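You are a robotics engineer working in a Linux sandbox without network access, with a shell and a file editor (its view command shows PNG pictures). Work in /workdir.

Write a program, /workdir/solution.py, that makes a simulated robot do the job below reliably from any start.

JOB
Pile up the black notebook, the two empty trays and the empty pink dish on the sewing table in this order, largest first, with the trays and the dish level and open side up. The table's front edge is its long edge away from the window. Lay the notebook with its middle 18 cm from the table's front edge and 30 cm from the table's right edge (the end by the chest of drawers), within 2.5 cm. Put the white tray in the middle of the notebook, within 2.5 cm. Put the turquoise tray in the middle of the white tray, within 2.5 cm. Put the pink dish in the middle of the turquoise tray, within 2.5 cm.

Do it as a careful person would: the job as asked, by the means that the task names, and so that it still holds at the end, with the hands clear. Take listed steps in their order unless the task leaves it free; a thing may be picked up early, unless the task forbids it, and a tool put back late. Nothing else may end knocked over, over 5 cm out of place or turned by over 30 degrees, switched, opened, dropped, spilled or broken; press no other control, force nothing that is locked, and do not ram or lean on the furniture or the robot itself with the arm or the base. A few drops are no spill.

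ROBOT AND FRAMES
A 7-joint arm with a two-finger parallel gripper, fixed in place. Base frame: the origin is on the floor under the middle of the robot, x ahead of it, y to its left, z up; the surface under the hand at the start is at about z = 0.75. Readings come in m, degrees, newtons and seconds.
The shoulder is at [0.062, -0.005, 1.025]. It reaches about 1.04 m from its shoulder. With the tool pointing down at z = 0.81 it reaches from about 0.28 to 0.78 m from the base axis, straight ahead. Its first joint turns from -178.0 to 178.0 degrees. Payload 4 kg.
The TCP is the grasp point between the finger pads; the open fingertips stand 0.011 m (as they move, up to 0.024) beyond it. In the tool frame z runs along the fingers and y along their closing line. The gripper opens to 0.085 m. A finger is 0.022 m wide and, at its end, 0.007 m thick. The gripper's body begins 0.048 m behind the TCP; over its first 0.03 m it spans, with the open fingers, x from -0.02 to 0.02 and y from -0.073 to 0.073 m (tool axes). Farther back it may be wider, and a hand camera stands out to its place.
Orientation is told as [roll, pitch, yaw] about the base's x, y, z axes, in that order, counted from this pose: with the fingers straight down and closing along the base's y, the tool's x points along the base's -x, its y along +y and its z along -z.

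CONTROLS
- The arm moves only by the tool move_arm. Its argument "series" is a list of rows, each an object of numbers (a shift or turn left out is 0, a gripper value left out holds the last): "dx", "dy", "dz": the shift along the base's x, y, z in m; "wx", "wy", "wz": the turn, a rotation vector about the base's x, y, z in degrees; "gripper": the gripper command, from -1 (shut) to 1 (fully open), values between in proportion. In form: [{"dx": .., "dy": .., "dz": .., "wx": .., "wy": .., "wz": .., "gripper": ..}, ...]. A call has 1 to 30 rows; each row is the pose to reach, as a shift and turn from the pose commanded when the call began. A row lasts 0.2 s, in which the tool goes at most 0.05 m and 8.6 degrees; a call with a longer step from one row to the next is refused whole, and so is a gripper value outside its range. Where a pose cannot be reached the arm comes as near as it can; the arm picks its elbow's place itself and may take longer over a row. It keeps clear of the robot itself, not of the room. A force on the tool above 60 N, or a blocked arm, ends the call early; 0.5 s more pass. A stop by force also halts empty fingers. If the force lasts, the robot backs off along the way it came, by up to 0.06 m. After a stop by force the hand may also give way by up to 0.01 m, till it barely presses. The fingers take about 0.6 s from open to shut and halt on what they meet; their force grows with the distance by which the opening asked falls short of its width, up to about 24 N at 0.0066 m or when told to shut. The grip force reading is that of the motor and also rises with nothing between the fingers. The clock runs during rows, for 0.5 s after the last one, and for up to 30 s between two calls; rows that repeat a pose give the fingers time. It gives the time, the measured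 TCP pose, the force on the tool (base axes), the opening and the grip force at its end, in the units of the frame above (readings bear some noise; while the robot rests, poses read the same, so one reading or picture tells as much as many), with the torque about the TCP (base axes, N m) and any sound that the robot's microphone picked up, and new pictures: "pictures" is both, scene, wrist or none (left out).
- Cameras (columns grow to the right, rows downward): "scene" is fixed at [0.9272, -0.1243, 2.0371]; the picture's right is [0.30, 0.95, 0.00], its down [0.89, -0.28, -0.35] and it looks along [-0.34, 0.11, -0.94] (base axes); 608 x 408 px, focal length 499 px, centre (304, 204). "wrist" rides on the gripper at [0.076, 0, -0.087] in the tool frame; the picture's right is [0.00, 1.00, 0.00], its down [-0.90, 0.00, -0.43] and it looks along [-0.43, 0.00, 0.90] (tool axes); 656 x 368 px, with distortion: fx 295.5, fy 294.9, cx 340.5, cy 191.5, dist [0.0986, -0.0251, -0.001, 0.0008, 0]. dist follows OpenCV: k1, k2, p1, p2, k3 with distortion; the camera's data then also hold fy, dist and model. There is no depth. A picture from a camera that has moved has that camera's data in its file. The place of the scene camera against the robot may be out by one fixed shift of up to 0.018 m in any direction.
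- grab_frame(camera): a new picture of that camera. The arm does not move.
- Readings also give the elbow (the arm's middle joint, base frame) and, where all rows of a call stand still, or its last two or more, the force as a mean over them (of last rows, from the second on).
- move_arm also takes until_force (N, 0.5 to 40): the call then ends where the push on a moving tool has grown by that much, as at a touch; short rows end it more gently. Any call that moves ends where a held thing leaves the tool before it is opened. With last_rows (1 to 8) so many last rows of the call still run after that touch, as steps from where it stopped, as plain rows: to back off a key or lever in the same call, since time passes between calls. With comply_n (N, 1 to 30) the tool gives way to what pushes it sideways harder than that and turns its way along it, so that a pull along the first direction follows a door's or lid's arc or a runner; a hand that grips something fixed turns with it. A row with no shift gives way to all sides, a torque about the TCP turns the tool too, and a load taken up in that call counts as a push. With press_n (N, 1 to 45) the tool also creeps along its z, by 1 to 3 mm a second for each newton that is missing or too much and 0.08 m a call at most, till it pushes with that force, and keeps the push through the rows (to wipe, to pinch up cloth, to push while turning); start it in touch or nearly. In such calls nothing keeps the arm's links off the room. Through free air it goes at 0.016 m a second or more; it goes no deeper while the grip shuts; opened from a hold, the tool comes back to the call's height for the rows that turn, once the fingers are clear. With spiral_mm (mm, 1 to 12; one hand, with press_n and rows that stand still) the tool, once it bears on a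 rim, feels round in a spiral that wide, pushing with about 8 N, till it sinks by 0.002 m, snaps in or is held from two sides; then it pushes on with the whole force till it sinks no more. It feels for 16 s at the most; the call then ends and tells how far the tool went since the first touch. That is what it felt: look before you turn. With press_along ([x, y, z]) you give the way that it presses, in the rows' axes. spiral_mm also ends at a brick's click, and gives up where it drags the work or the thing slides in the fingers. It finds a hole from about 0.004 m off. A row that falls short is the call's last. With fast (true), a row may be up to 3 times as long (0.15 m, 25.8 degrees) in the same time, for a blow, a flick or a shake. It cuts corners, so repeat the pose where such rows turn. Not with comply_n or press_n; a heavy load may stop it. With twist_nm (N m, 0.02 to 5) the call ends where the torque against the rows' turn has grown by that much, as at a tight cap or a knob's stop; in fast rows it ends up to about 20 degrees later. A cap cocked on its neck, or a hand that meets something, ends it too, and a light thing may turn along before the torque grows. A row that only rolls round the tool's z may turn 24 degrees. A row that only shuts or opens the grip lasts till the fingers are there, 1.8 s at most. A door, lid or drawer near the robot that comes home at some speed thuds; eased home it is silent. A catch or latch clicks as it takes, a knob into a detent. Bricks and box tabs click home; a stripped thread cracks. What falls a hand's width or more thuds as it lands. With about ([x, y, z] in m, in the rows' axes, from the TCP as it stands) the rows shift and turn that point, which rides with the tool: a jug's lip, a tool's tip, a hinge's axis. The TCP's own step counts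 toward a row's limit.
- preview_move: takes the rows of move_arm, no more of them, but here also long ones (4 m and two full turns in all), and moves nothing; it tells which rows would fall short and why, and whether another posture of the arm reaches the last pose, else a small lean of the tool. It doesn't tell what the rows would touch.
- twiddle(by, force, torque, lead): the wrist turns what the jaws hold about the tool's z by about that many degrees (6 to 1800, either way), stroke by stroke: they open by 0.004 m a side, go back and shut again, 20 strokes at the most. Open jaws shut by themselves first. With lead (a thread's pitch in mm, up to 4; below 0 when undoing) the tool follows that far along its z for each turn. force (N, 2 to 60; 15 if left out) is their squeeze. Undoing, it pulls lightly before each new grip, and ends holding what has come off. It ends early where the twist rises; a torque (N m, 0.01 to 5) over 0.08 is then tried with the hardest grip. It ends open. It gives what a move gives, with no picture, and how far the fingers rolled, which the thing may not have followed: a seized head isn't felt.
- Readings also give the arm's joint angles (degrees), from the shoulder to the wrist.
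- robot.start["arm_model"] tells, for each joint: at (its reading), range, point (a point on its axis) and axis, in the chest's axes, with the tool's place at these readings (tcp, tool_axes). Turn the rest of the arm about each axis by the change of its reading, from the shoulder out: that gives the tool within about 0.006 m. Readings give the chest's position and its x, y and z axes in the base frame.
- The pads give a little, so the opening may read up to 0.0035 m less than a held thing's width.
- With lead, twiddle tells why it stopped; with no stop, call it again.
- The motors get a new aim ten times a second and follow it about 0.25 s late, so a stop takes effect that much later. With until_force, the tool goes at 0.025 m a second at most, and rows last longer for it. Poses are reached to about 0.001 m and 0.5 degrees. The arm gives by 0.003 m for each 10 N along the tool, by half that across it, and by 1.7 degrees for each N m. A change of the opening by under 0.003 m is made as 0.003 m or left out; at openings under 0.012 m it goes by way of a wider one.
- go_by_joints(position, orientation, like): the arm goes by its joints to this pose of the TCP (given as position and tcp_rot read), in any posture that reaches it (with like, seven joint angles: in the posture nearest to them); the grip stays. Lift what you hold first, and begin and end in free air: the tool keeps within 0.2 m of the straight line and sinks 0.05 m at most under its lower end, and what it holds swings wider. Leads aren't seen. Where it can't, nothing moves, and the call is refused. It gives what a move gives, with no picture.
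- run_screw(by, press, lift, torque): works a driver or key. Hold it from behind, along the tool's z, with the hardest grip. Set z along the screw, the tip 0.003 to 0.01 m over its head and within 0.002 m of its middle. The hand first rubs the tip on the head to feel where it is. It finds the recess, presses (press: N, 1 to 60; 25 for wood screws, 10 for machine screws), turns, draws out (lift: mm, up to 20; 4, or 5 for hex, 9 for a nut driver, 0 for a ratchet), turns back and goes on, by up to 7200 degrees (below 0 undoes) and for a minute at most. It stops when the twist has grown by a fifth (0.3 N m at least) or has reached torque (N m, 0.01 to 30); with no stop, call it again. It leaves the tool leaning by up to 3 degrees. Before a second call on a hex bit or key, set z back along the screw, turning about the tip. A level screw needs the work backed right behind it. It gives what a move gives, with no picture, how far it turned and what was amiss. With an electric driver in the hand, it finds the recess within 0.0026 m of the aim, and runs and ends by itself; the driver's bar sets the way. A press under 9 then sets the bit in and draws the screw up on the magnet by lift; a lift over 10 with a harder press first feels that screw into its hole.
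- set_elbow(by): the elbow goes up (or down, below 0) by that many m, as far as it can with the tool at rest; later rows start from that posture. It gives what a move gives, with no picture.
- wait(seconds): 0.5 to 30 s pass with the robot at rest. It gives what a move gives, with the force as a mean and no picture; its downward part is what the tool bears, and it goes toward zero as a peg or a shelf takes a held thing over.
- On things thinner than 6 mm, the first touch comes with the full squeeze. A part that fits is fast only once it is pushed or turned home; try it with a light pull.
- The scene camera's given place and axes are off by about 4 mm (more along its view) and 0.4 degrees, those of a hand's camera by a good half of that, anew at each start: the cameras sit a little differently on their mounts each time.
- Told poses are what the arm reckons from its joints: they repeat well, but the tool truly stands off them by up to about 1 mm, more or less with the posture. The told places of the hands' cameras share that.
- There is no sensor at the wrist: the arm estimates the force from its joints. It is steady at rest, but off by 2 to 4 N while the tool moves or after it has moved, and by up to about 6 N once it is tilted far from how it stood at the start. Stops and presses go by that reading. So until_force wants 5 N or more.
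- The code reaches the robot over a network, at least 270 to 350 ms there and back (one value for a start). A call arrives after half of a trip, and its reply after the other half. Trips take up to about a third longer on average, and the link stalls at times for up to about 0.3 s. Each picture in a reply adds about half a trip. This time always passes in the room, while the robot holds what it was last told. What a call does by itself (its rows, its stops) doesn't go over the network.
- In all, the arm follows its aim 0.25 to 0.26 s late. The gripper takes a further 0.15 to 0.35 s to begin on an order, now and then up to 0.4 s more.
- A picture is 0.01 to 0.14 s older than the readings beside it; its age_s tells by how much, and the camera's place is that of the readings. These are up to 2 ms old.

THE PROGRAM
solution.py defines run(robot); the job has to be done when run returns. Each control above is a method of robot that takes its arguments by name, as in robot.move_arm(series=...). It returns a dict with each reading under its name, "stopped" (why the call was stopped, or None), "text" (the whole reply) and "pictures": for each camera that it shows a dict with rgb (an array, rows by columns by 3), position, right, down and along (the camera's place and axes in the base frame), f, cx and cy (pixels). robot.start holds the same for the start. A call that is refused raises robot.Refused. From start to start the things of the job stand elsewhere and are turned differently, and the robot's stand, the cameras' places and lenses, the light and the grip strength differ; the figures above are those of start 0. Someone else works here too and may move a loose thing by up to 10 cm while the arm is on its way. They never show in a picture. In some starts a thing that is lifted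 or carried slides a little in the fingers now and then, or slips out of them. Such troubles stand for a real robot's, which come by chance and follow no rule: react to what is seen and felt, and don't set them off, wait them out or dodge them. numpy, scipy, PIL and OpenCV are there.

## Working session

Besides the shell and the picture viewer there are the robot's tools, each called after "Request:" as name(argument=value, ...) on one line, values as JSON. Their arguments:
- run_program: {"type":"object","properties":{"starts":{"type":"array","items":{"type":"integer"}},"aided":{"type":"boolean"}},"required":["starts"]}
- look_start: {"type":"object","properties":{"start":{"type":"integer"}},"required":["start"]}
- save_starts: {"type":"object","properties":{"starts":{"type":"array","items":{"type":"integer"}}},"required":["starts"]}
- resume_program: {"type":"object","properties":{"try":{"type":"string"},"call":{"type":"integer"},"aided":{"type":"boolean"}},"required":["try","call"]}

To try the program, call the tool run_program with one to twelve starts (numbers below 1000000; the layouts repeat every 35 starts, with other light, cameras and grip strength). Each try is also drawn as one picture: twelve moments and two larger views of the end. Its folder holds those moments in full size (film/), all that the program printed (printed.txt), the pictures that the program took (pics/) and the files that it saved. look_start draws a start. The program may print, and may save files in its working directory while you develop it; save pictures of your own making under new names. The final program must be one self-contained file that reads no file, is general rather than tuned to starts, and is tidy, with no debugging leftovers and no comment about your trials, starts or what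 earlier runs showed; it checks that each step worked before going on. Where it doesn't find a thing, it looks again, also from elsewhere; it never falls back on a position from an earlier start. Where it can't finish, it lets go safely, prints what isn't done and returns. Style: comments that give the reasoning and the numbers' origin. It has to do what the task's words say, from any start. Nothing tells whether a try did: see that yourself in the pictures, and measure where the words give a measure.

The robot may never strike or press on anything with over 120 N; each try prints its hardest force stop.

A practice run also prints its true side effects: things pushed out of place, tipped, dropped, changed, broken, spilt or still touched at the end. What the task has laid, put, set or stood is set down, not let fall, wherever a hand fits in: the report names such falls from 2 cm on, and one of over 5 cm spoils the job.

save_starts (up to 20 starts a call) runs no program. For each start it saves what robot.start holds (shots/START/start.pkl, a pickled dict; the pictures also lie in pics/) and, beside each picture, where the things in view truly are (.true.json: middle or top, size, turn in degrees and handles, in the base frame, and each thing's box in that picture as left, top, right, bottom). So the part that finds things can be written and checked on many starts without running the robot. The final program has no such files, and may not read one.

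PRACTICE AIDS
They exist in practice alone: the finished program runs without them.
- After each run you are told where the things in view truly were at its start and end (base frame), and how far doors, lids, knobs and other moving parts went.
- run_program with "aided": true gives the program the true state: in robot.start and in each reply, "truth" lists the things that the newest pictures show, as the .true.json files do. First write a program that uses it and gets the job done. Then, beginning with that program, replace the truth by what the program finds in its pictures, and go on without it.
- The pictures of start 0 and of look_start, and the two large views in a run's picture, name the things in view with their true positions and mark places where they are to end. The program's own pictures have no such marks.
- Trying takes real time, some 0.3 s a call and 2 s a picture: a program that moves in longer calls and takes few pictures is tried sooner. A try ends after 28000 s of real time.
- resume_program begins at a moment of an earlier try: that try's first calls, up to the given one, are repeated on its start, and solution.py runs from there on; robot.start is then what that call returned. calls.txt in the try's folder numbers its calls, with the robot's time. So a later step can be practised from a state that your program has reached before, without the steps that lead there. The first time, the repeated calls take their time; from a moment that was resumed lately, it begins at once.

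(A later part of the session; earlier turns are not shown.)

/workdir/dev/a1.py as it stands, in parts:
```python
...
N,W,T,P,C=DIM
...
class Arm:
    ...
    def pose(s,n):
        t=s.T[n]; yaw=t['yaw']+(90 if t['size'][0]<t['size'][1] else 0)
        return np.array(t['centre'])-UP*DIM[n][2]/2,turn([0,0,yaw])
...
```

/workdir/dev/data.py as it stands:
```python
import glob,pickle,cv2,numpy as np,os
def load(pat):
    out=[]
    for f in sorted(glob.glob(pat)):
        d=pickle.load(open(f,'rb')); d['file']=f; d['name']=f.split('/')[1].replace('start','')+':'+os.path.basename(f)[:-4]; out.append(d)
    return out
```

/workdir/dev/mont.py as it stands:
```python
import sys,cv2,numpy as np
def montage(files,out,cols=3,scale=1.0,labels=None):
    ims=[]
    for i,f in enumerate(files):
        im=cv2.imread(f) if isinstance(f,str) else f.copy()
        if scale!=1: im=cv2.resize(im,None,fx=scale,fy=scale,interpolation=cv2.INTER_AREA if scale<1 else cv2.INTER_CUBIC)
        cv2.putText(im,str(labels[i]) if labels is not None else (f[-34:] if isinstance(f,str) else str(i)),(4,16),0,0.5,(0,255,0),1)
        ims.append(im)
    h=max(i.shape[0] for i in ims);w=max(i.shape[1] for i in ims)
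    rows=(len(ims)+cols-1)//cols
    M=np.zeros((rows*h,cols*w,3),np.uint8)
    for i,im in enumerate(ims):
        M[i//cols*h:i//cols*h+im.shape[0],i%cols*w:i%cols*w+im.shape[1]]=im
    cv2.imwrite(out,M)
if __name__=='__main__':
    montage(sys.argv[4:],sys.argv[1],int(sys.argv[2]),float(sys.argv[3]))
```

View /workdir/dev/m1.png

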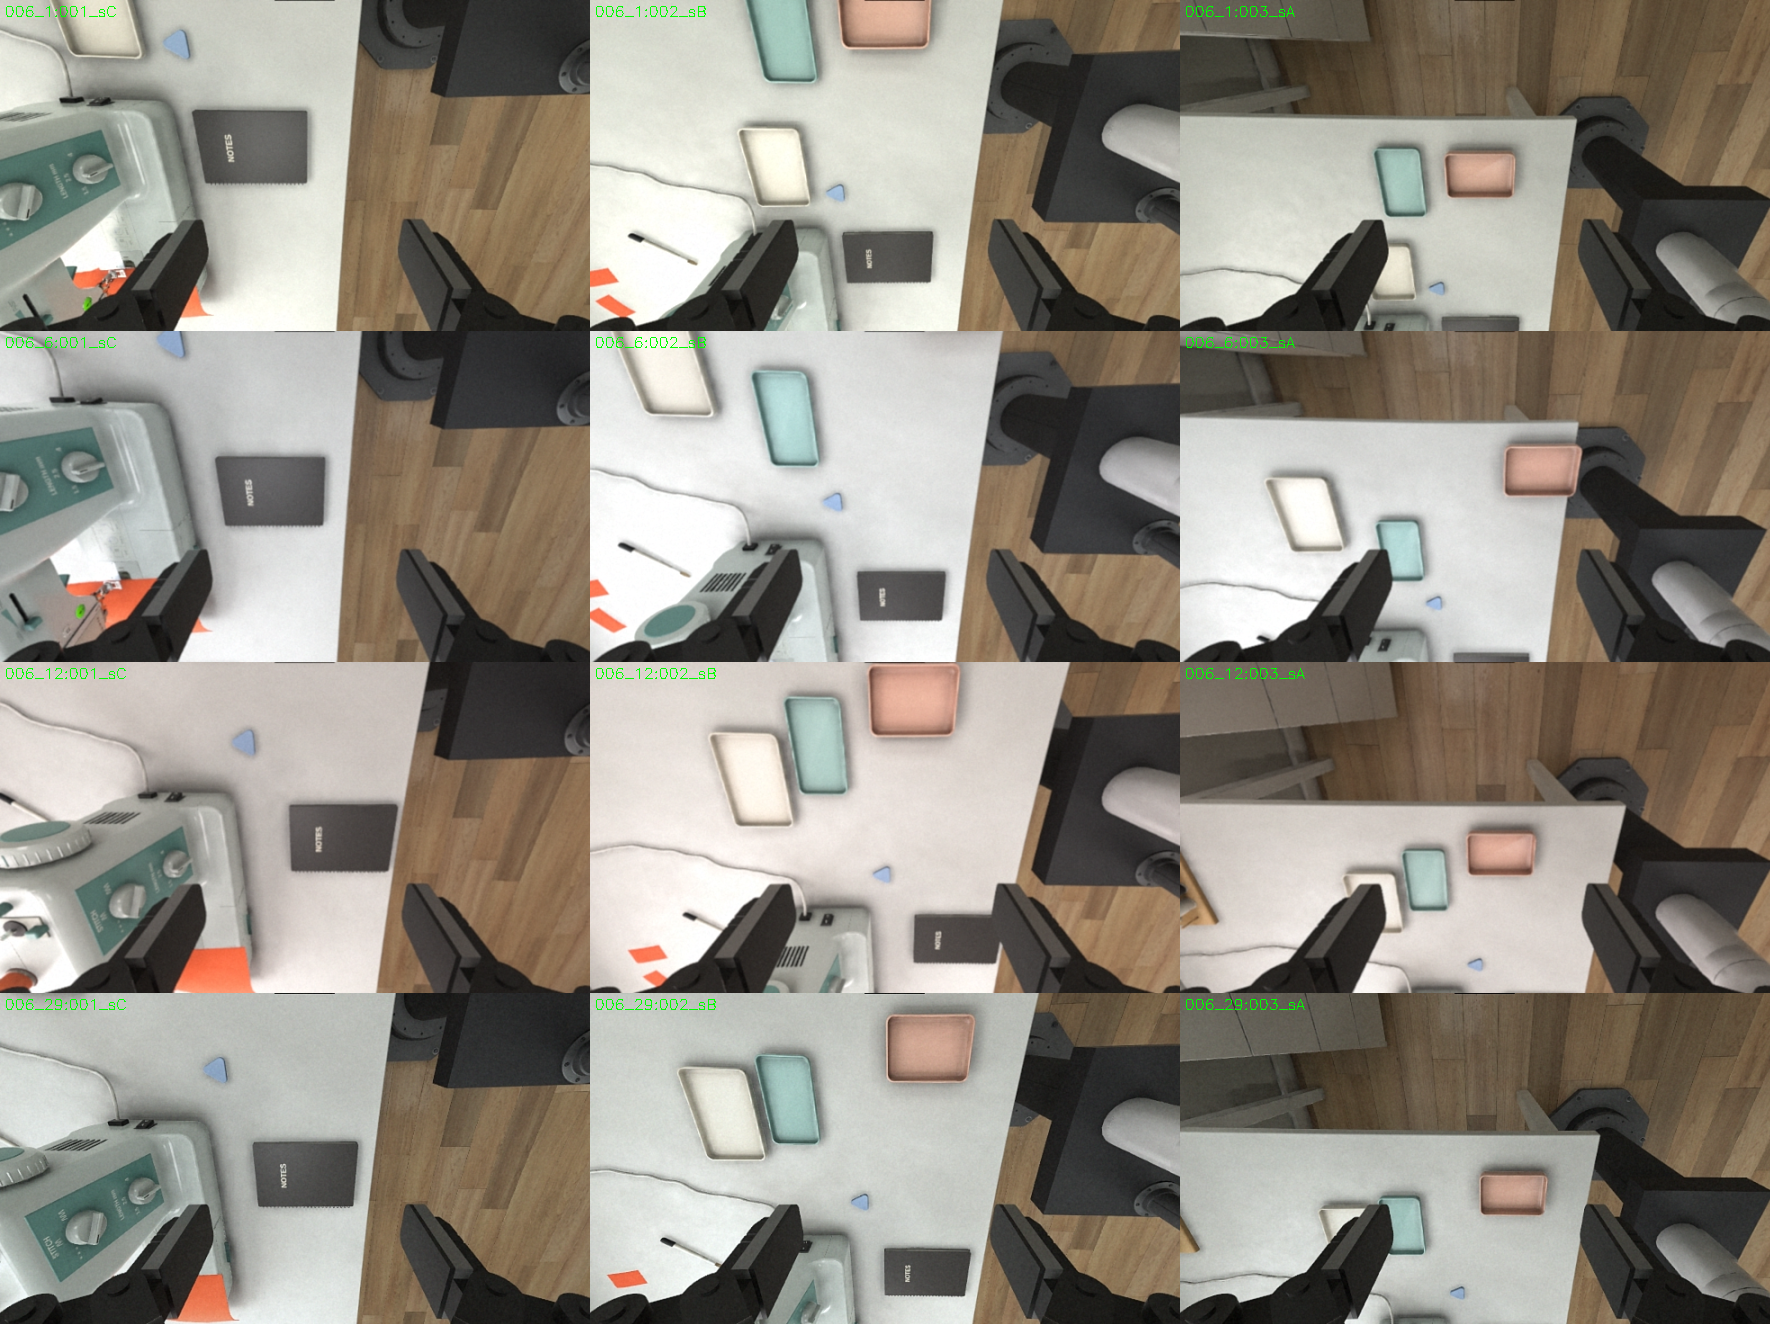

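```bash
cd /workdir; python3 - <<'E'
import sys; sys.path.insert(0,'dev')
from data import *; from mont import montage
D=[]
for s in (0,1,6,12,13,29):
    D+=load(f'runs/006_start{s}/002_s?.pkl')+load(f'runs/006_start{s}/*cli_view75.pkl')[:1]
ims=[]
for d in D:
    im=cv2.GaussianBlur(d['pic']['rgb'].astype('f4'),(0,0),1)
    lg=np.log(im+8); L=im.mean(2)
    a=lg[...,0]-lg[...,1]; b=(lg[...,0]+lg[...,1])/2-lg[...,2]
    m=(L>110)&(im.max(2)<250)&(np.abs(a)<0.12)&(np.abs(b)<0.15)
    a0,b0=np.median(a[m]),np.median(b[m])
    print(d['name'],round(a0,3),round(b0,3),np.median(L[m]),(im.max(2)>250).mean().round(3))
    ims.append(cv2.applyColorMap(np.clip((b-b0+0.03)/0.15*255,0,255).astype('u1'),cv2.COLORMAP_TURBO))
montage(ims,'dev/m1.png',4,0.7,[d['name'] for d in D])
E
```

```text
006_0:002_sB 0.021 -0.004 162.73592 0.0
006_0:011_cli_view75 0.022 -0.004 159.29762 0.0
006_1:002_sB -0.007 0.046 215.37817 0.079
006_1:011_cli_view75 -0.005 0.048 204.20009 0.04
006_6:002_sB -0.004 0.005 221.30615 0.088
006_6:011_cli_view75 -0.004 0.007 195.9549 0.0
006_12:002_sB 0.035 0.046 216.5674 0.07
006_12:011_cli_view75 0.039 0.053 209.04724 0.0
006_13:002_sB -0.03 -0.022 221.80487 0.057
006_13:011_cli_view75 -0.031 -0.02 197.63751 0.0
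006_29:002_sB -0.016 0.019 200.8791 0.0
006_29:011_cli_view75 -0.015 0.025 195.3907 0.0
```

View /workdir/dev/m1.png

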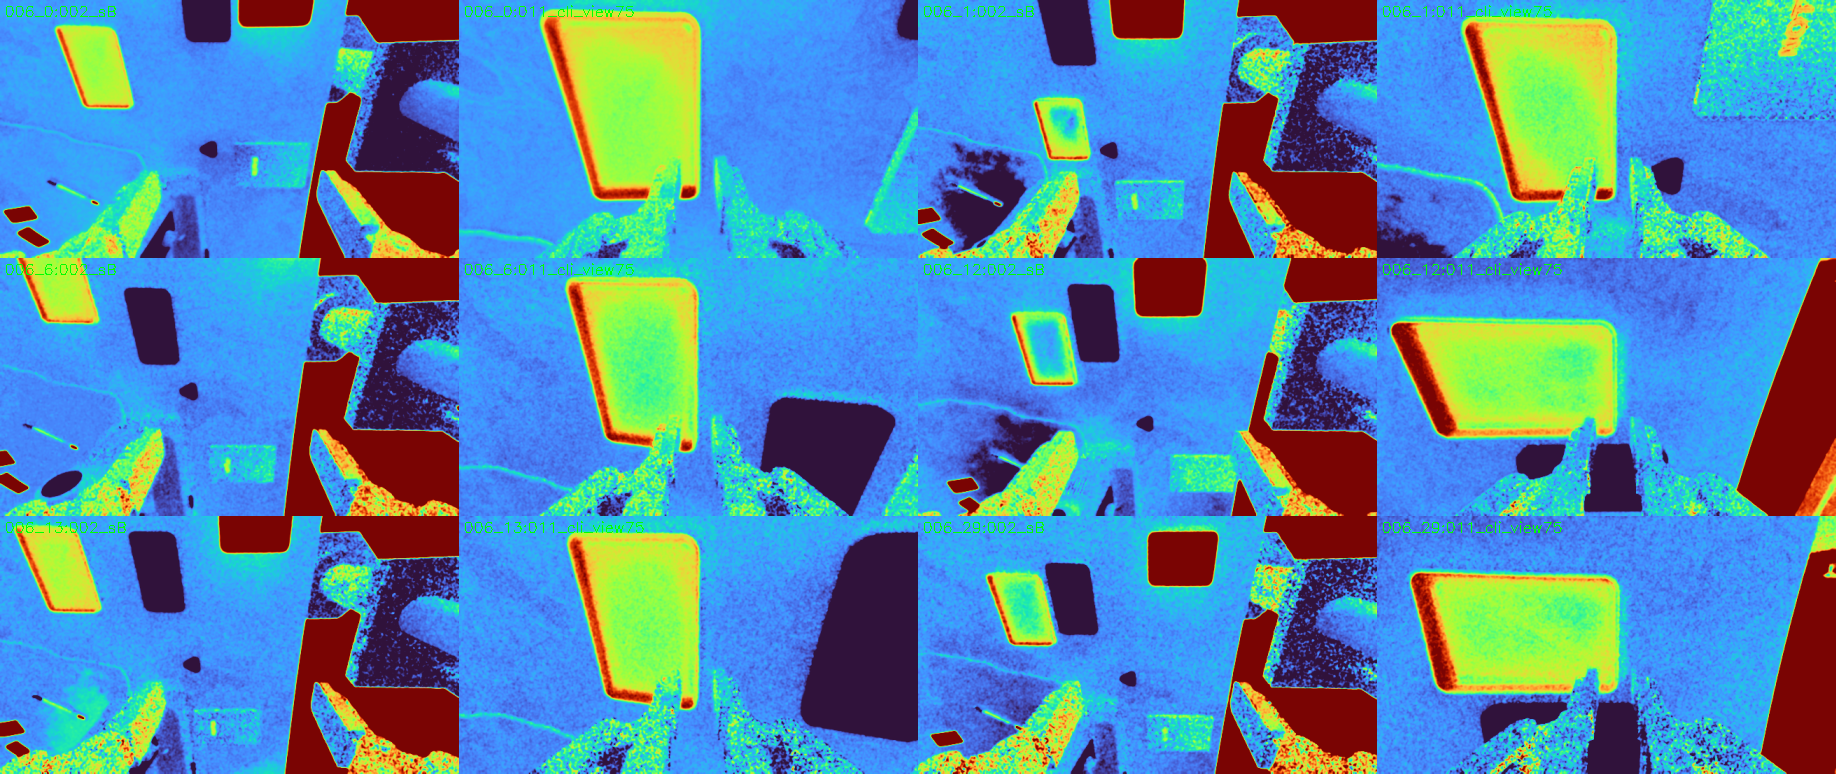

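```bash
cd /workdir; cat >> dev/data.py <<'E'
from scipy.spatial.transform import Rotation as Rot
DIM={'notebook':(0.21,0.155,0.013),'clip tray':(0.17,0.11,0.018),'bobbin tray':(0.16,0.09,0.016),'button dish':(0.14,0.10,0.024),"tailor's chalk":(0.02,0.02,0.007)}
def tpose(t):
    yaw=t['yaw']+(90 if t['size'][0]<t['size'][1] else 0)
    return Rot.from_euler('z',yaw,degrees=True).as_matrix(),np.array(t['centre'])-[0,0,t['size'][2]/2]
def proj(c,P):
    R=np.array([c['right'],c['down'],c['along']]); q=(P-c['position'])@R.T
    K=np.array([[c['f'],0,c['cx']],[0,c['fy'],c['cy']],[0,0,1]])
    ok=(q[:,2]>0.02)&(np.hypot(q[:,0],q[:,1])<1.3*q[:,2])
    return cv2.projectPoints(q,np.zeros(3),np.zeros(3),K,np.array(c['dist']))[0][:,0],ok
E
python3 - <<'E'
import sys; sys.path.insert(0,'dev')
from data import *
S={}
for s in (0,1,6,12,13,29):
  D=load(f'runs/006_start{s}/*.pkl')
  for k,d in enumerate([D[1]]+D):
    im=cv2.GaussianBlur(d['pic']['rgb'].astype('f4'),(0,0),1)
    if k==0:
        lg=np.log(im+4); L=im.mean(2); m=(L>110)&(im.max(2)<245)&(np.abs(lg[...,0]-lg[...,1])<0.12)&(np.abs(lg[...,1]-lg[...,2])<0.15)
        g=np.median(im[m]/L[m][:,None],0); continue
    im=im/g; lg=np.log(im+4); L=im.mean(2)
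    rg=lg[...,0]-lg[...,1]; gb=lg[...,1]-lg[...,2]
    tab=(L>90)&(np.abs(rg)<0.03)&(np.abs(gb)<0.03); lev=np.median(L[tab])
    S.setdefault('level',[]).append([[lev,tab.mean(),0,0]])
    if d['tag']=='sA':
        sl=(slice(5,60),slice(300,640)); S.setdefault('floor',[]).append(np.c_[rg[sl].ravel(),gb[sl].ravel(),L[sl].ravel()/lev,L[sl].ravel()])
    for n in DIM:
        if not (d['tag'][0]=='s' or (d['tag'].startswith(n[:2] if n!='notebook' else 'nb') and d['tag'][-3:] not in('end',))): continue
        if n not in d['truth']: continue
        R,t=tpose(d['truth'][n]); l,w,h=DIM[n]
        P=(np.random.rand(500,3)-.5)*[l-0.012,w-0.012,0]+[0,0,h]
        uv,ok=proj(d['pic'],P@R.T+t); uv=np.round(uv).astype(int); ok&=(uv[:,0]>=0)&(uv[:,0]<656)&(uv[:,1]>=0)&(uv[:,1]<210)
        u,v=uv[ok].T
        S.setdefault(n,[]).append(np.c_[rg[v,u],gb[v,u],L[v,u]/lev,L[v,u]])
np.set_printoptions(precision=2,suppress=True,linewidth=200)
for n,v in S.items():
    v=np.vstack(v); print(n,*[np.percentile(v[:,i],[0.5,5,50,95,99.5]) for i in range(4)])
E
```

```text
level [120.06 136.44 186.68 219.12 227.47] [0.17 0.23 0.43 0.61 0.68] [0. 0. 0. 0. 0.] [0. 0. 0. 0. 0.]
notebook [-0.01  0.    0.02  0.04  0.06] [-0.03 -0.03 -0.01  0.02  0.04] [0.23 0.28 0.38 0.54 1.02] [ 34.79  47.11  72.27 104.38 192.47]
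clip tray [-0.01  0.01  0.03  0.04  0.05] [-0.    0.01  0.04  0.08  0.11] [0.57 0.73 1.11 1.29 1.43] [101.03 134.24 207.76 247.64 253.93]
bobbin tray [-0.3  -0.23 -0.19 -0.15 -0.14] [-0.01 -0.    0.01  0.02  0.04] [0.4  0.53 0.85 1.01 1.12] [ 70.99  93.37 160.66 199.02 213.12]
button dish [0.18 0.21 0.24 0.3  0.34] [0.06 0.07 0.1  0.13 0.15] [0.38 0.49 0.77 0.94 0.99] [ 66.4   91.39 143.93 188.33 205.26]
floor [0.12 0.15 0.19 0.22 0.24] [0.13 0.16 0.25 0.28 0.29] [0.33 0.35 0.43 0.53 0.57] [ 58.22  64.83  85.95 109.7  118.24]
tailor's chalk [-0.15 -0.15 -0.14 -0.13 -0.13] [-0.2  -0.2  -0.19 -0.18 -0.18] [0.86 0.86 0.87 0.89 0.89] [162.35 163.17 168.2  171.76 172.34]
```

```bash
cd /workdir; cat > dev/p1.py <<'E'
"""Pile up the notebook, the white tray, the turquoise tray and the pink dish.

All four are wider than the gripper opens. So the notebook is slid over the table under
two pressing fingertips, and the trays and the dish are carried by a pinch on one wall.
The turquoise tray is nested in the white one, and the dish is set across it.

Everything is located with the wrist camera, by fitting each thing's outline. The main
loop looks at the pile and mends its lowest wrong layer, so a thing that has been moved
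or has slipped is dealt with like one that has not been fetched yet.

Units: metres, degrees, newtons; positions are in the base frame unless said otherwise.
"""
from collections import namedtuple

import cv2
import numpy as np
from scipy.spatial.transform import Rotation

# ------------------------------------------------------------------------------ the job

# Outer sizes of the things; "corner" is the radius of their corners seen from above.
Thing = namedtuple("Thing", "name length width height corner")
NOTEBOOK = Thing("notebook", 0.210, 0.155, 0.013, 0.004)
WHITE = Thing("white tray", 0.170, 0.110, 0.018, 0.012)
TURQUOISE = Thing("turquoise tray", 0.160, 0.090, 0.016, 0.012)
PINK = Thing("pink dish", 0.140, 0.100, 0.024, 0.012)
CHALK = Thing("chalk", 0.046, 0.046, 0.007, 0.023)  # a disc that covers the triangle
PILE = (NOTEBOOK, WHITE, TURQUOISE, PINK)
WALL, FLOOR = 0.003, 0.004  # thickness of the trays' walls and floors

TABLE_Z = 0.75
GOAL = (0.18, 0.30)  # the notebook's middle, from the front edge and from the right edge
TOLERANCE = 0.025

# Height of each thing's underside in the finished pile. The turquoise tray is 4 mm
# shorter than the white one is inside, and stands on its floor; the dish is wider than
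# the turquoise tray and stands on its rim.
PILE_Z = {NOTEBOOK: TABLE_Z, WHITE: TABLE_Z + NOTEBOOK.height}
PILE_Z[TURQUOISE] = PILE_Z[WHITE] + FLOOR
PILE_Z[PINK] = PILE_Z[TURQUOISE] + TURQUOISE.height

# ----------------------------------------------------------------------------- geometry

UP = np.array([0.0, 0.0, 1.0])
FLAT = np.array([1.0, 1.0, 0.0])
TOOL_DOWN = np.diag([-1.0, 1.0, -1.0])  # the tool's axes at orientation [0, 0, 0]


def turn(vector):
    return Rotation.from_rotvec(vector, degrees=True).as_matrix()


def unit(vector):
    return vector / np.linalg.norm(vector, axis=-1, keepdims=True)


def bearing(vector):
    return float(np.degrees(np.arctan2(vector[1], vector[0])))


def half_turn(angle, lowest=-90.0):
    """The angle, changed by half turns into [lowest, lowest + 180)."""
    return (angle - lowest) % 180.0 + lowest


def lean_of(axis):
    """The rotation vector that tips the vertical onto this axis."""
    normal = np.cross(UP, axis)
    sine = np.linalg.norm(normal)
    return normal * np.degrees(np.arctan2(sine, axis[2])) / max(sine, 1e-9)


class Pose(namedtuple("Pose", "pos rot")):
    """A frame. A thing's has its origin under its middle, x along it and z up."""

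    def __matmul__(self, other):
        return Pose(self.pos + self.rot @ other.pos, self.rot @ other.rot)

    def inverse(self):
        return Pose(-self.rot.T @ self.pos, self.rot.T)

    def apply(self, points):
        return np.asarray(points) @ self.rot.T + self.pos

    def shifted(self, by):
        return Pose(self.pos + by, self.rot)

    def at_height(self, z):
        return Pose(self.pos * FLAT + UP * z, self.rot)

    @property
    def yaw(self):
        return bearing(self.rot[:, 0])

    @property
    def tilt(self):
        return float(np.linalg.norm(lean_of(self.rot[:, 2])))


def level_pose(point, z, yaw):
    return Pose(np.array([point[0], point[1], z]), turn(UP * yaw))


def apart(a, b):
    """Distance of two points as seen from above."""
    return float(np.hypot(a[0] - b[0], a[1] - b[1]))


def outline(thing, spacing=0.004):
    """Points round a thing's underside and their outward normals, in its own frame."""
    core = np.array([thing.length / 2 - thing.corner, thing.width / 2 - thing.corner, 0])
    hubs = core * np.array([[1, 1, 0], [-1, 1, 0], [-1, -1, 0], [1, -1, 0]])
    points, normals = [], []
    for side in range(4):
        start, end = hubs[side], hubs[(side + 1) % 4]
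        arc = np.linspace(0, 90, max(1, round(1.57 * thing.corner / spacing)), endpoint=False)
        run = np.linspace(0, 1, max(1, round(apart(start, end) / spacing)), endpoint=False)
        for angle, part in [(a, 0) for a in arc] + [(90, p) for p in run]:
            angle = np.radians(90 * side + angle)
            normals.append([np.cos(angle), np.sin(angle), 0])
            points.append(start + (end - start) * part)
    return np.array(points) + thing.corner * np.array(normals), np.array(normals)


def distance_to(thing, pose, points):
    """Distance of points from a thing's outline as seen from above; below 0 inside."""
    local = (np.asarray(points)[..., :2] - pose.pos[:2]) @ turn(UP * pose.yaw)[:2, :2]
    over = np.abs(local) - [thing.length / 2 - thing.corner, thing.width / 2 - thing.corner]
    return (np.linalg.norm(np.maximum(over, 0), axis=-1)
            + np.minimum(over.max(axis=-1), 0) - thing.corner)


def fingertip(opening):
    """How far the fingertips stand beyond the TCP; measured by touching the table."""
    return float(np.interp(opening, [0.015, 0.03, 0.06, 0.085], [0.0241, 0.0234, 0.019, 0.011]))


E
cat > dev/p2.py <<'E'
# ------------------------------------------------------------------------------- vision


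def ramp(value, zero, one):
    return np.clip((value - zero) / (one - zero), 0, 1)


def sample(image, pixels):
    """The image at an array (rows, columns, 2) of pixel positions; 0 outside of it."""
    return cv2.remap(image, pixels.astype(np.float32), None, cv2.INTER_LINEAR)


def white_balance(rgb):
    """The camera's colour cast, from the table: the largest bright, unclipped area."""
    pixels = cv2.blur(rgb.astype(np.float32), (5, 5)).reshape(-1, 3)
    pixels = pixels[pixels.max(axis=1) < 245]
    bright = pixels[pixels.mean(axis=1) > np.percentile(pixels.mean(axis=1), 70)]
    return np.median(bright / bright.mean(axis=1, keepdims=True), axis=0)


class View:
    """A wrist picture without distortion and colour cast, its pixels sorted by thing."""

    def __init__(self, picture, tool, opening, cast):
        self.origin = np.array(picture["position"], float)
        self.axes = np.array([picture["right"], picture["down"], picture["along"]], float)
        self.focal = np.array([picture["f"], picture.get("fy", picture["f"])])
        self.centre = np.array([picture["cx"], picture["cy"]])
        lens = np.array([[self.focal[0], 0, self.centre[0]],
                         [0, self.focal[1], self.centre[1]], [0, 0, 1]])
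        dist = np.array(picture.get("dist", np.zeros(5)), float)
        raw = (picture["rgb"] / cast).astype(np.float32)
        self.rgb = cv2.GaussianBlur(cv2.undistort(raw, lens, dist), (0, 0), 0.7)

        valid = (cv2.undistort(np.ones(raw.shape[:2], np.float32), lens, dist) > 0.99)
        valid = valid.astype(np.uint8)
        self.mask_fingers(valid, tool, opening)
        self.valid = cv2.erode(valid, np.ones((5, 5)), borderValue=0).astype(np.float32)

        # Log ratios of the channels change little with light and shade. Against the
        # table (0, 0), red/green and green/blue are about: white tray (0.03, 0.05),
        # turquoise tray (-0.19, 0.01), dish (0.24, 0.10), chalk (-0.14, -0.19), wooden
        # floor (0.19, 0.25). The ramps lie between those.
        logs = np.log(cv2.GaussianBlur(self.rgb, (0, 0), 0.8) + 4)
        rg, gb = logs[..., 0] - logs[..., 1], logs[..., 1] - logs[..., 2]
        grey = self.rgb.mean(axis=2)
        neutral = ramp(np.abs(rg), 0.13, 0.08) * ramp(np.abs(gb), 0.17, 0.12)
        # Exposure is automatic, so brightness counts relative to the table's. The
        # notebook has about 0.35 of it, a tray's shaded wall 0.4 to 0.7.
        self.light = grey / np.percentile(grey[self.valid * neutral > 0.5], 80)
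        lit = ramp(self.light, 0.2, 0.3)
        self.table = neutral * ramp(self.light, 0.55, 0.65)
        self.member = {
            NOTEBOOK: neutral * ramp(self.light, 0.62, 0.5),
            WHITE: (neutral * ramp(0.5 * rg + gb, 0.015, 0.045) * ramp(rg, -0.05, -0.02)
                    * ramp(self.light, 0.45, 0.55)),
            TURQUOISE: lit * ramp(rg, -0.06, -0.12) * ramp(gb, -0.10, -0.06),
            PINK: (lit * ramp(rg, 0.10, 0.16) * ramp(rg, 0.55, 0.45)
                   * ramp(gb - 0.7 * rg, 0.02, -0.02)),
            CHALK: lit * ramp(rg, -0.04, -0.08) * ramp(gb, -0.08, -0.13),
        }

    def project(self, points):
        local = (points - self.origin) @ self.axes.T
        return self.centre + self.focal * local[..., :2] / np.maximum(local[..., 2:], 0.005)

    def mask_fingers(self, valid, tool, opening):
        """Blank out the fingers and their links, each as the hull of two cross-sections."""
        half, tip = opening / 2, fingertip(opening)
        sections = [(0.012, half - 0.001, half + 0.012, tip + 0.001),  # |x|, y from, y to, z
                    (0.014, half - 0.001, half + 0.019, tip - 0.016),
                    (0.015, half - 0.002, half + 0.024, tip - 0.038),
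                    (0.022, half - 0.012, half + 0.030, tip - 0.040),
                    (0.022, 0.0, 0.075, -0.055)]
        for side in (1, -1):
            for pair in zip(sections, sections[1:]):
                corners = [(sign * x, side * y, z) for x, y0, y1, z in pair
                           for sign in (1, -1) for y in (y0, y1)]
                hull = cv2.convexHull(self.project(tool.apply(corners)).astype(np.int32))
                cv2.fillConvexPoly(valid, hull, 0)

    def from_above(self, image, grid, z):
        """The image as a map of the plane at height z; grid holds the cells' x and y."""
        return sample(image, self.project(np.dstack([grid, np.full(grid.shape[:2], z)])))

    def showing(self, thing):
        """Where the thing could show: in the picture, and not under a higher layer."""
        higher = PILE[PILE.index(thing) + 1:] if thing in PILE else ()
        return self.valid * np.prod([1 - self.member[t] for t in higher], axis=0, dtype=np.float32)


def cells(x_range, y_range, size):
    return np.dstack(np.meshgrid(np.arange(*x_range, size), np.arange(*y_range, size),
                                 indexing="ij"))


def fit_line(points):
    """Slope and offset of the line v = a * u + b that most points (u, v) lie on, or None."""
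    if len(points) < 60:
        return None
    u, v = np.array(points).T
    pairs = np.random.default_rng(0).integers(len(u), size=(200, 2))
    pairs = pairs[np.abs(u[pairs[:, 0]] - u[pairs[:, 1]]) > 0.08]
    lines = [np.polyfit(u[pair], v[pair], 1) for pair in pairs]
    near = max((np.abs(np.polyval(line, u) - v) < 0.004 for line in lines), key=np.sum, default=[])
    return np.polyfit(u[near], v[near], 1) if np.sum(near) >= 60 else None


def find_table(views):
    """The table's frame, or None: origin at the front right corner, x toward the window.

    The robot faces the front edge, so the right end is toward -y. The edges are where
    the bright top begins along the rows and the columns of a map of the table's plane.
    """
    size = 0.002
    grid = cells((0.05, 1.0), (-0.8, 0.8), size)
    front, right = [], []
    for view in views:
        valid = view.from_above(view.valid, grid, TABLE_Z) > 0.99
        top = valid & (view.from_above(view.table, grid, TABLE_Z) > 0.5)
        top = cv2.morphologyEx(top.astype(np.uint8), cv2.MORPH_OPEN, np.ones((5, 5)))
        count, labels, stats, _ = cv2.connectedComponentsWithStats(top)
        if count < 2:
            continue
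        top = labels == 1 + np.argmax(stats[1:, cv2.CC_STAT_AREA])
        for j, i in enumerate(top.argmax(axis=0)):
            if i >= 5 and valid[i - 5:i, j].all():
                front.append((grid[i, j, 1], grid[i, j, 0] - size / 2))
        for i, j in enumerate(top.argmax(axis=1)):
            if j >= 5 and valid[i, j - 5:j].all():
                right.append((grid[i, j, 0], grid[i, j, 1] - size / 2))
    front, right = fit_line(front), fit_line(right)
    if front is None or right is None or abs(front[0] + right[0]) > 0.05:  # 3 degrees off square
        return None
    corner = np.linalg.solve([[1, -front[0]], [-right[0], 1]], [front[1], right[1]])
    return level_pose(corner, TABLE_Z, bearing([1, -front[0]]))


def search(view, thing, table):
    """A rough level pose of the thing anywhere on the table in this view, or None.

    A band inside the outline must have the thing's colour and a band outside must not.
    Bands, because the white tray's floor loses its tint where it is overexposed.
    """
    size = 0.004
    x, y = table.pos[:2]
    grid = cells((x - 0.06, x + 0.85), (y - 0.06, y + 1.1), size)
    z = TABLE_Z + thing.height
    known = view.from_above(view.showing(thing), grid, z)
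    if thing is NOTEBOOK:  # the robot's stand beside the table is black too
        ground = view.origin + (np.dstack([grid, np.full(grid.shape[:2], z)]) - view.origin) * (
            (view.origin[2] - TABLE_Z) / (view.origin[2] - z))
        known *= table.inverse().apply(ground)[..., :2].min(axis=2) > 0.004
    colour = view.from_above(view.member[thing], grid, z) * known
    span = size * round(np.hypot(thing.length, thing.width) / 2 / size + 7)
    patch = cells((-span, span + size / 2), (-span, span + size / 2), size)
    best, found = 0.5, None
    for yaw in range(0, 180, 6) if thing in PILE else [0]:
        depth = distance_to(thing, level_pose((0, 0), 0, yaw), patch)
        inner = (depth < -0.002) & (depth > -0.018) if thing in PILE else depth < -0.012
        score, enough = 0, True
        for band, sign in ((inner, 1), ((depth > 0.004) & (depth < 0.020), -1)):
            kernel = (band / band.sum()).astype(np.float32)
            cover, hits = (cv2.filter2D(image, -1, kernel, borderType=cv2.BORDER_CONSTANT)
                           for image in (known, colour))
            # The constant makes a whole outline win over a part of one.
            score += sign * hits / (cover + 0.1)
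            enough &= cover > 0.4
        score = np.where(enough, score, 0)
        at = np.unravel_index(score.argmax(), score.shape)
        if score[at] > best:
            best, found = score[at], level_pose(grid[at], TABLE_Z, yaw)
    return found


def find_edges(view, thing, pose, reach):
    """Look for the thing's silhouette up to `reach` pixels from where the pose puts it.

    Returns the outline points that could show (in the thing's frame), their outward
    normals in the picture, the edges' pixel positions, and which of them were found.
    """
    ring, outward = outline(thing)
    # A wall's silhouette is its top edge, or its foot where the camera sees its outside.
    # Both edges are rounded; the insets are from fitting pictures of known poses.
    foot = ring - outward * FOOT_INSET + UP * 0.002
    rim = ring - outward * RIM_INSET + UP * (thing.height - RIM_DROP)
    pixels = view.project(pose.apply(rim))
    tangent = unit(np.roll(pixels, -1, axis=0) - np.roll(pixels, 1, axis=0))
    normals = tangent[:, ::-1] * [1, -1]
    normals *= np.sign(np.sum(normals * (pixels - pixels.mean(axis=0))))
    lower = np.sum((view.project(pose.apply(foot)) - pixels) * normals, axis=1) > 0
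    points = np.where(lower[:, None], foot, rim)
    pixels = view.project(pose.apply(points))

    # Profiles across the outline in half pixels. The edge is the steepest change of
    # colour among the places that have the thing's colour 2.5 pixels inside only.
    pad = 5
    steps = np.arange(-2 * reach - pad, 2 * reach + pad + 1) / 2
    lines = pixels[:, None] + normals[:, None] * steps[:, None]
    member, valid = sample(view.member[thing], lines), sample(view.valid, lines)
    colour = sample(view.rgb, lines)
    colour += 3 * (colour - colour.mean(axis=2, keepdims=True))  # hue tells more than shade
    slope = np.linalg.norm(np.gradient(colour, axis=1), axis=2)[:, pad:-pad]
    drop = (member[:, :-2 * pad] - member[:, 2 * pad:]) * valid[:, :-2 * pad] * valid[:, 2 * pad:]
    strength = slope * ramp(drop, 0.25, 0.6)
    peak = strength.argmax(axis=1)
    window = np.abs(np.arange(strength.shape[1]) - peak[:, None]) <= 3
    weight = window * np.maximum(strength - 0.6 * strength.max(axis=1, keepdims=True), 0)
    shift = weight @ steps[pad:-pad] / (weight.sum(axis=1) + 1e-9)

    inside = sample(view.showing(thing), (pixels - 2 * normals)[None])[0]
    show = (inside > 0.5) & (sample(view.valid, (pixels + 3 * normals)[None])[0] > 0.99)
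    edges = pixels + normals * shift[:, None]
    return points[show], normals[show], edges[show], strength.max(axis=1)[show] > 1


Fit = namedtuple("Fit", "pose seen match slack")
FOOT_INSET, RIM_INSET, RIM_DROP = 0.001, 0.0, 0.001


def fit_outline(view, thing, guess, spread, pivot=(0, 0, 0), reach=24):
    """The pose whose silhouette fits the picture best, by robust Gauss-Newton steps.

    `spread` tells how far off the guess may be: three shifts and three turns about
    `pivot`, in the thing's axes. The result has the share of the outline that could be
    seen, the share of that which matches, and the uncertainty of the middle (slack).
    """
    spread, pivot = np.array(spread, float), np.array(pivot, float)

    def posed(x):
        rot = turn(x[3:] * spread[3:])
        return guess @ Pose(x[:3] * spread[:3] + pivot - rot @ pivot, rot)

    x, information = np.zeros(6), np.eye(6)
    for reach in [r for r in (40, 40, 24, 24, 14, 8, 5, 3, 3) if r <= reach]:
        points, normals, edges, found = find_edges(view, thing, posed(x), reach)
        if found.sum() < 10:
            return Fit(guess, 0.0, 0.0, np.inf)

        def misses(x):
            return np.sum((view.project(posed(x).apply(points)) - edges) * normals, axis=1)

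        for scale in (reach / 2, reach / 3, reach / 4):
            miss = misses(x)
            jacobian = np.array([misses(x + d) - miss for d in 1e-3 * np.eye(6)]).T / 1e-3
            # Neighbouring points err alike, so twenty of them count as one of 0.4 pixels.
            weight = found / (1 + (miss / scale) ** 2) ** 2 / (20 * 0.4 ** 2)
            information = jacobian.T @ (jacobian * weight[:, None]) + np.eye(6)
            x = x - np.linalg.solve(information, jacobian.T @ (weight * miss) + x)
    slack = np.sqrt(np.diag(np.linalg.inv(information))[:2]) * spread[:2]
    return Fit(posed(x), len(points) / len(outline(thing)[0]),
               float(np.mean(found & (np.abs(misses(x)) < 1.5))), float(slack.max()))


E
cat > dev/vt.py <<'E'
import sys,time; sys.path.insert(0,'dev')
from data import load,tpose
from mont import montage
exec(open('dev/p1.py').read()+open('dev/p2.py').read())
NAME={NOTEBOOK:'notebook',WHITE:'clip tray',TURQUOISE:'bobbin tray',PINK:'button dish',CHALK:"tailor's chalk"}
def true(d,th):
    R,t=tpose(d['truth'][NAME[th]]); return Pose(t,R)
def mk(d,cast): return View(d['pic'],Pose(d['p'],d['R']),d['w'],cast)
def draw(v,fits={},member=None):
    im=np.clip(v.rgb[...,::-1],0,255).astype('u1').copy()
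    if member is not None: im=(im*0.5+v.member[member][...,None]*[0,127,0]).astype('u1')
    cs,_=cv2.findContours(v.valid.astype('u1'),cv2.RETR_LIST,cv2.CHAIN_APPROX_NONE); cv2.drawContours(im,cs,-1,(0,255,255),1)
    for th,p in fits.items():
        pts,n,e,f=find_edges(v,th,p,3)
        for q,ee,ff in zip(v.project(p.apply(pts)),e,f):
            cv2.circle(im,tuple(int(round(a*8)) for a in q),10,(0,200,0) if ff and np.linalg.norm(q-ee)<1.5 else (0,0,255),-1,cv2.LINE_AA,3)
    return im
def err(p,q): return np.r_[(p.pos-q.pos)*1000,half_turn(p.yaw-q.yaw),p.tilt]
np.set_printoptions(precision=1,suppress=True,linewidth=200)
E
cat > dev/t1.py <<'E'
exec(open('dev/vt.py').read())
ims=[];L=[]
for s in (0,1,6,12,13,29):
    D=load(f'runs/006_start{s}/*.pkl'); cast=white_balance(D[1]['pic']['rgb'])
    V=[mk(d,cast) for d in D[:3]]
    t0=time.time(); tb=find_table(V); T=D[2]['truth']['front of the sewing table']['top']
    print(s,'table',(tb.pos[:2]-[T[0]-0.125,T[1]-0.86])*1000,round(tb.yaw,2),round(time.time()-t0,2))
    for v,d in zip(V,D):
        fits={};line=''
        for th in PILE+(CHALK,):
            g=search(v,th,tb)
            if g is None: continue
            if th is CHALK: line+=f' ch {err(g,true(d,th))[:2]}';continue
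            f=fit_outline(v,th,g,(.02,.02,.002,.3,.3,10),reach=14); fits[th]=f.pose
            line+=f' | {th.name[:2]} {err(f.pose,true(d,th))[[0,1,3]]} {f.seen:.2f} {f.match:.2f}'
        print('  ',d['tag'],line)
        if s in(12,): ims.append(draw(v,fits));L.append(d['name'])
    if s==12:
        for tag,th in (('cli_view75',WHITE),('bob_hover',TURQUOISE),('end',PINK)):
            d=[d for d in D if d['tag']==tag][0]; v=mk(d,cast)
            ims.append(draw(v,{t:fit_outline(v,t,true(d,t),(.02,.02,.005,3,3,10)).pose for t in PILE}));L.append(tag)
montage(ims,'dev/m1.png',3,1,L)
E
python3 dev/t1.py
```

```text
0 table [ 3. -3.] 0.13 0.2Traceback (most recent call last):
  File "/workdir/dev/t1.py", line 13, in <module>
    if th is CHALK: line+=f' ch {err(g,true(d,th))[:2]}';continue
                                       ~~~~^^^^^^
  File "<string>", line 7, in true
KeyError: "tailor's chalk"
```

View /workdir/dev/m1.png

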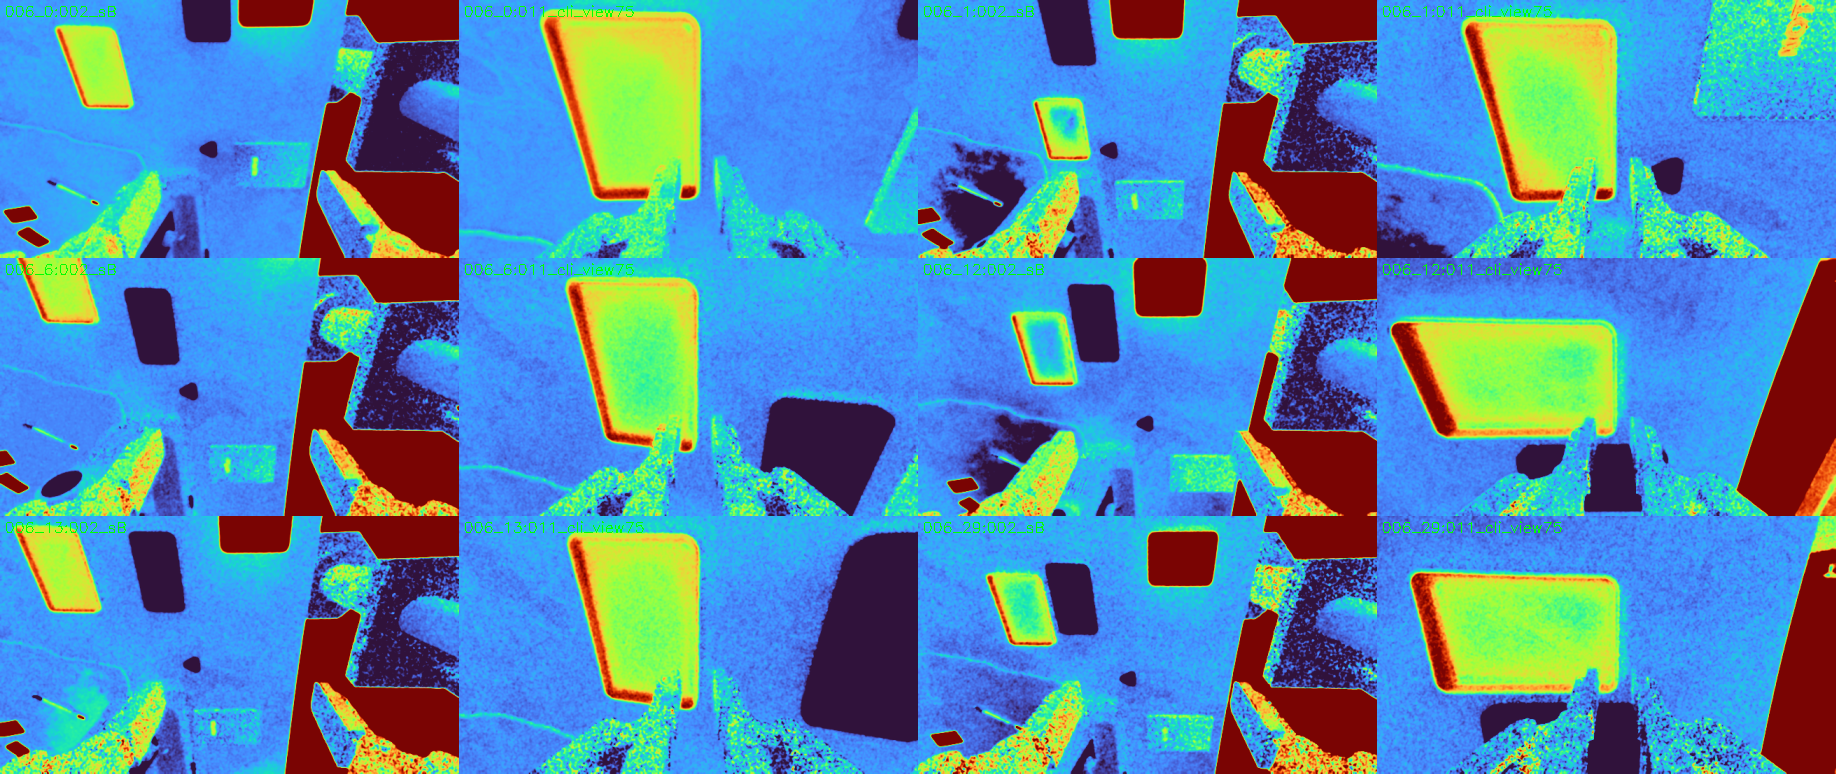

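```bash
cd /workdir; sed -i 's/err(g,true(d,th))/err(g,true(D[5],th))/; s/err(f.pose,true(d,th))/err(f.pose,true(D[2],th))/' dev/t1.py; python3 dev/t1.py
```

```text
0 table [ 3. -3.] 0.13 0.16
   sC  | no [ 3.3 -4.   0.2] 1.00 0.77 ch [ 2. -7.]
   sB  | no [ 3.1 -4.7 -0.3] 0.84 0.95 | wh [ 7.7 -3.4  0.1] 1.00 0.65 | tu [ 3.4 -5.9  0.2] 0.44 1.00 | pi [ 0.9 -3.3  0.2] 0.46 0.75 ch [-2. -3.]
   sA  | no [ 2.6 -0.9  0.2] 0.47 1.00 | wh [5.8 4.2 0.3] 0.36 0.82 | tu [3.2 0.8 0.1] 1.00 0.98 | pi [ 0.5 -1.5  0.6] 1.00 0.73 ch [-2. -3.]
1 table [2.7 1. ] 0.13 0.17
   sC  | no [3.  0.2 0.1] 1.00 0.87 | wh [7.4 1.7 0.7] 0.46 0.70 ch [-2.3 -3. ]
   sB  | no [ 2.1  0.7 -0.1] 1.00 1.00 | wh [ 4.9  3.8 -2.6] 0.83 0.65 | tu [ 2.1 -0.5  0.1] 0.63 0.64 | pi [ 1.4 -1.1  0. ] 0.53 0.98 ch [-2.3  1. ]
   sA  | tu [ 6.9  6.4 -0. ] 0.86 0.58 | pi [ 1.1  2.5 -0. ] 1.00 0.82 ch [-2.3  1. ]
6 table [2.8 1. ] 0.13 0.17
   sC  | no [1.5 0.6 0. ] 1.00 0.70 ch [-6.2  5. ]
   sB  | no [ 1.5 -0.7  0.1] 1.00 1.00 | wh [-1.2 -1.2  0.3] 0.60 0.77 | tu [-0.2  1.  -0. ] 1.00 0.62 ch [-2.2 -3. ]
   sA  | wh [-3.9  3.4 -0.1] 0.80 0.89 | tu [4.  6.1 0.3] 0.63 0.74 | pi [-0.2  3.8  0.1] 1.00 0.70 ch [-6.2 -7. ]
12 table [1.3 3.4] 0.11 0.16
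   sC  | no [1.8 0.6 0. ] 1.00 1.00 | tu [205.2 579.5 -58.8] 0.60 0.60 ch [ 0.3 -0.6]
   sB  | no [2.  4.6 0.2] 0.56 1.00 | wh [ 4.5  1.2 -0. ] 1.00 0.69 | tu [3.7 0.9 0.3] 1.00 0.93 | pi [ 1.4 -1.5  0.1] 0.70 0.95 ch [-3.7 -0.6]
   sA  | tu [ 4.2 10.7  0.8] 1.00 0.80 | pi [ 1.   4.7 -0.1] 1.00 0.99 ch [-3.7  7.4]
13 table [ 3.1 -2.9] 0.14 0.17
   sC  | no [ 1.4 -4.4 -0.1] 0.97 0.78 ch [-5.9 -6.9]
   sB  | no [ 1.5 -4.6 -0. ] 1.00 0.80 | wh [-1.5 -1.6 -0.1] 1.00 0.68 | tu [-1.  -2.  -0.1] 1.00 0.62 | pi [ 0.8 -4.3 -0.1] 0.52 0.80 ch [-5.9 -6.9]
   sA  | wh [-2.2  0.2 -0. ] 0.64 0.84 | tu [4.4 1.4 0.1] 0.73 0.66 | pi [-1.  -3.1 -0.1] 1.00 0.89 ch [-5.9 -6.9]
29 table [ 1.2 -0.4] -0.03 0.15
   sC  | no [ 1.6 -6.7 -0. ] 1.00 0.99 ch [-3.8 -8.4]
   sB  | no [ 1.  -5.6 -0.4] 0.82 1.00 | wh [-0.7 -5.  -0.2] 1.00 0.65 | tu [ 4.  -4.  -0.2] 1.00 0.65 | pi [-1.8 -3.4 -0.1] 1.00 0.94 ch [-3.8 -8.4]
   sA  | tu [ 5.   3.1 -0.3] 0.56 0.78 | pi [-1.  -0.6 -0.2] 1.00 1.00 ch [-3.8 -4.4]
```

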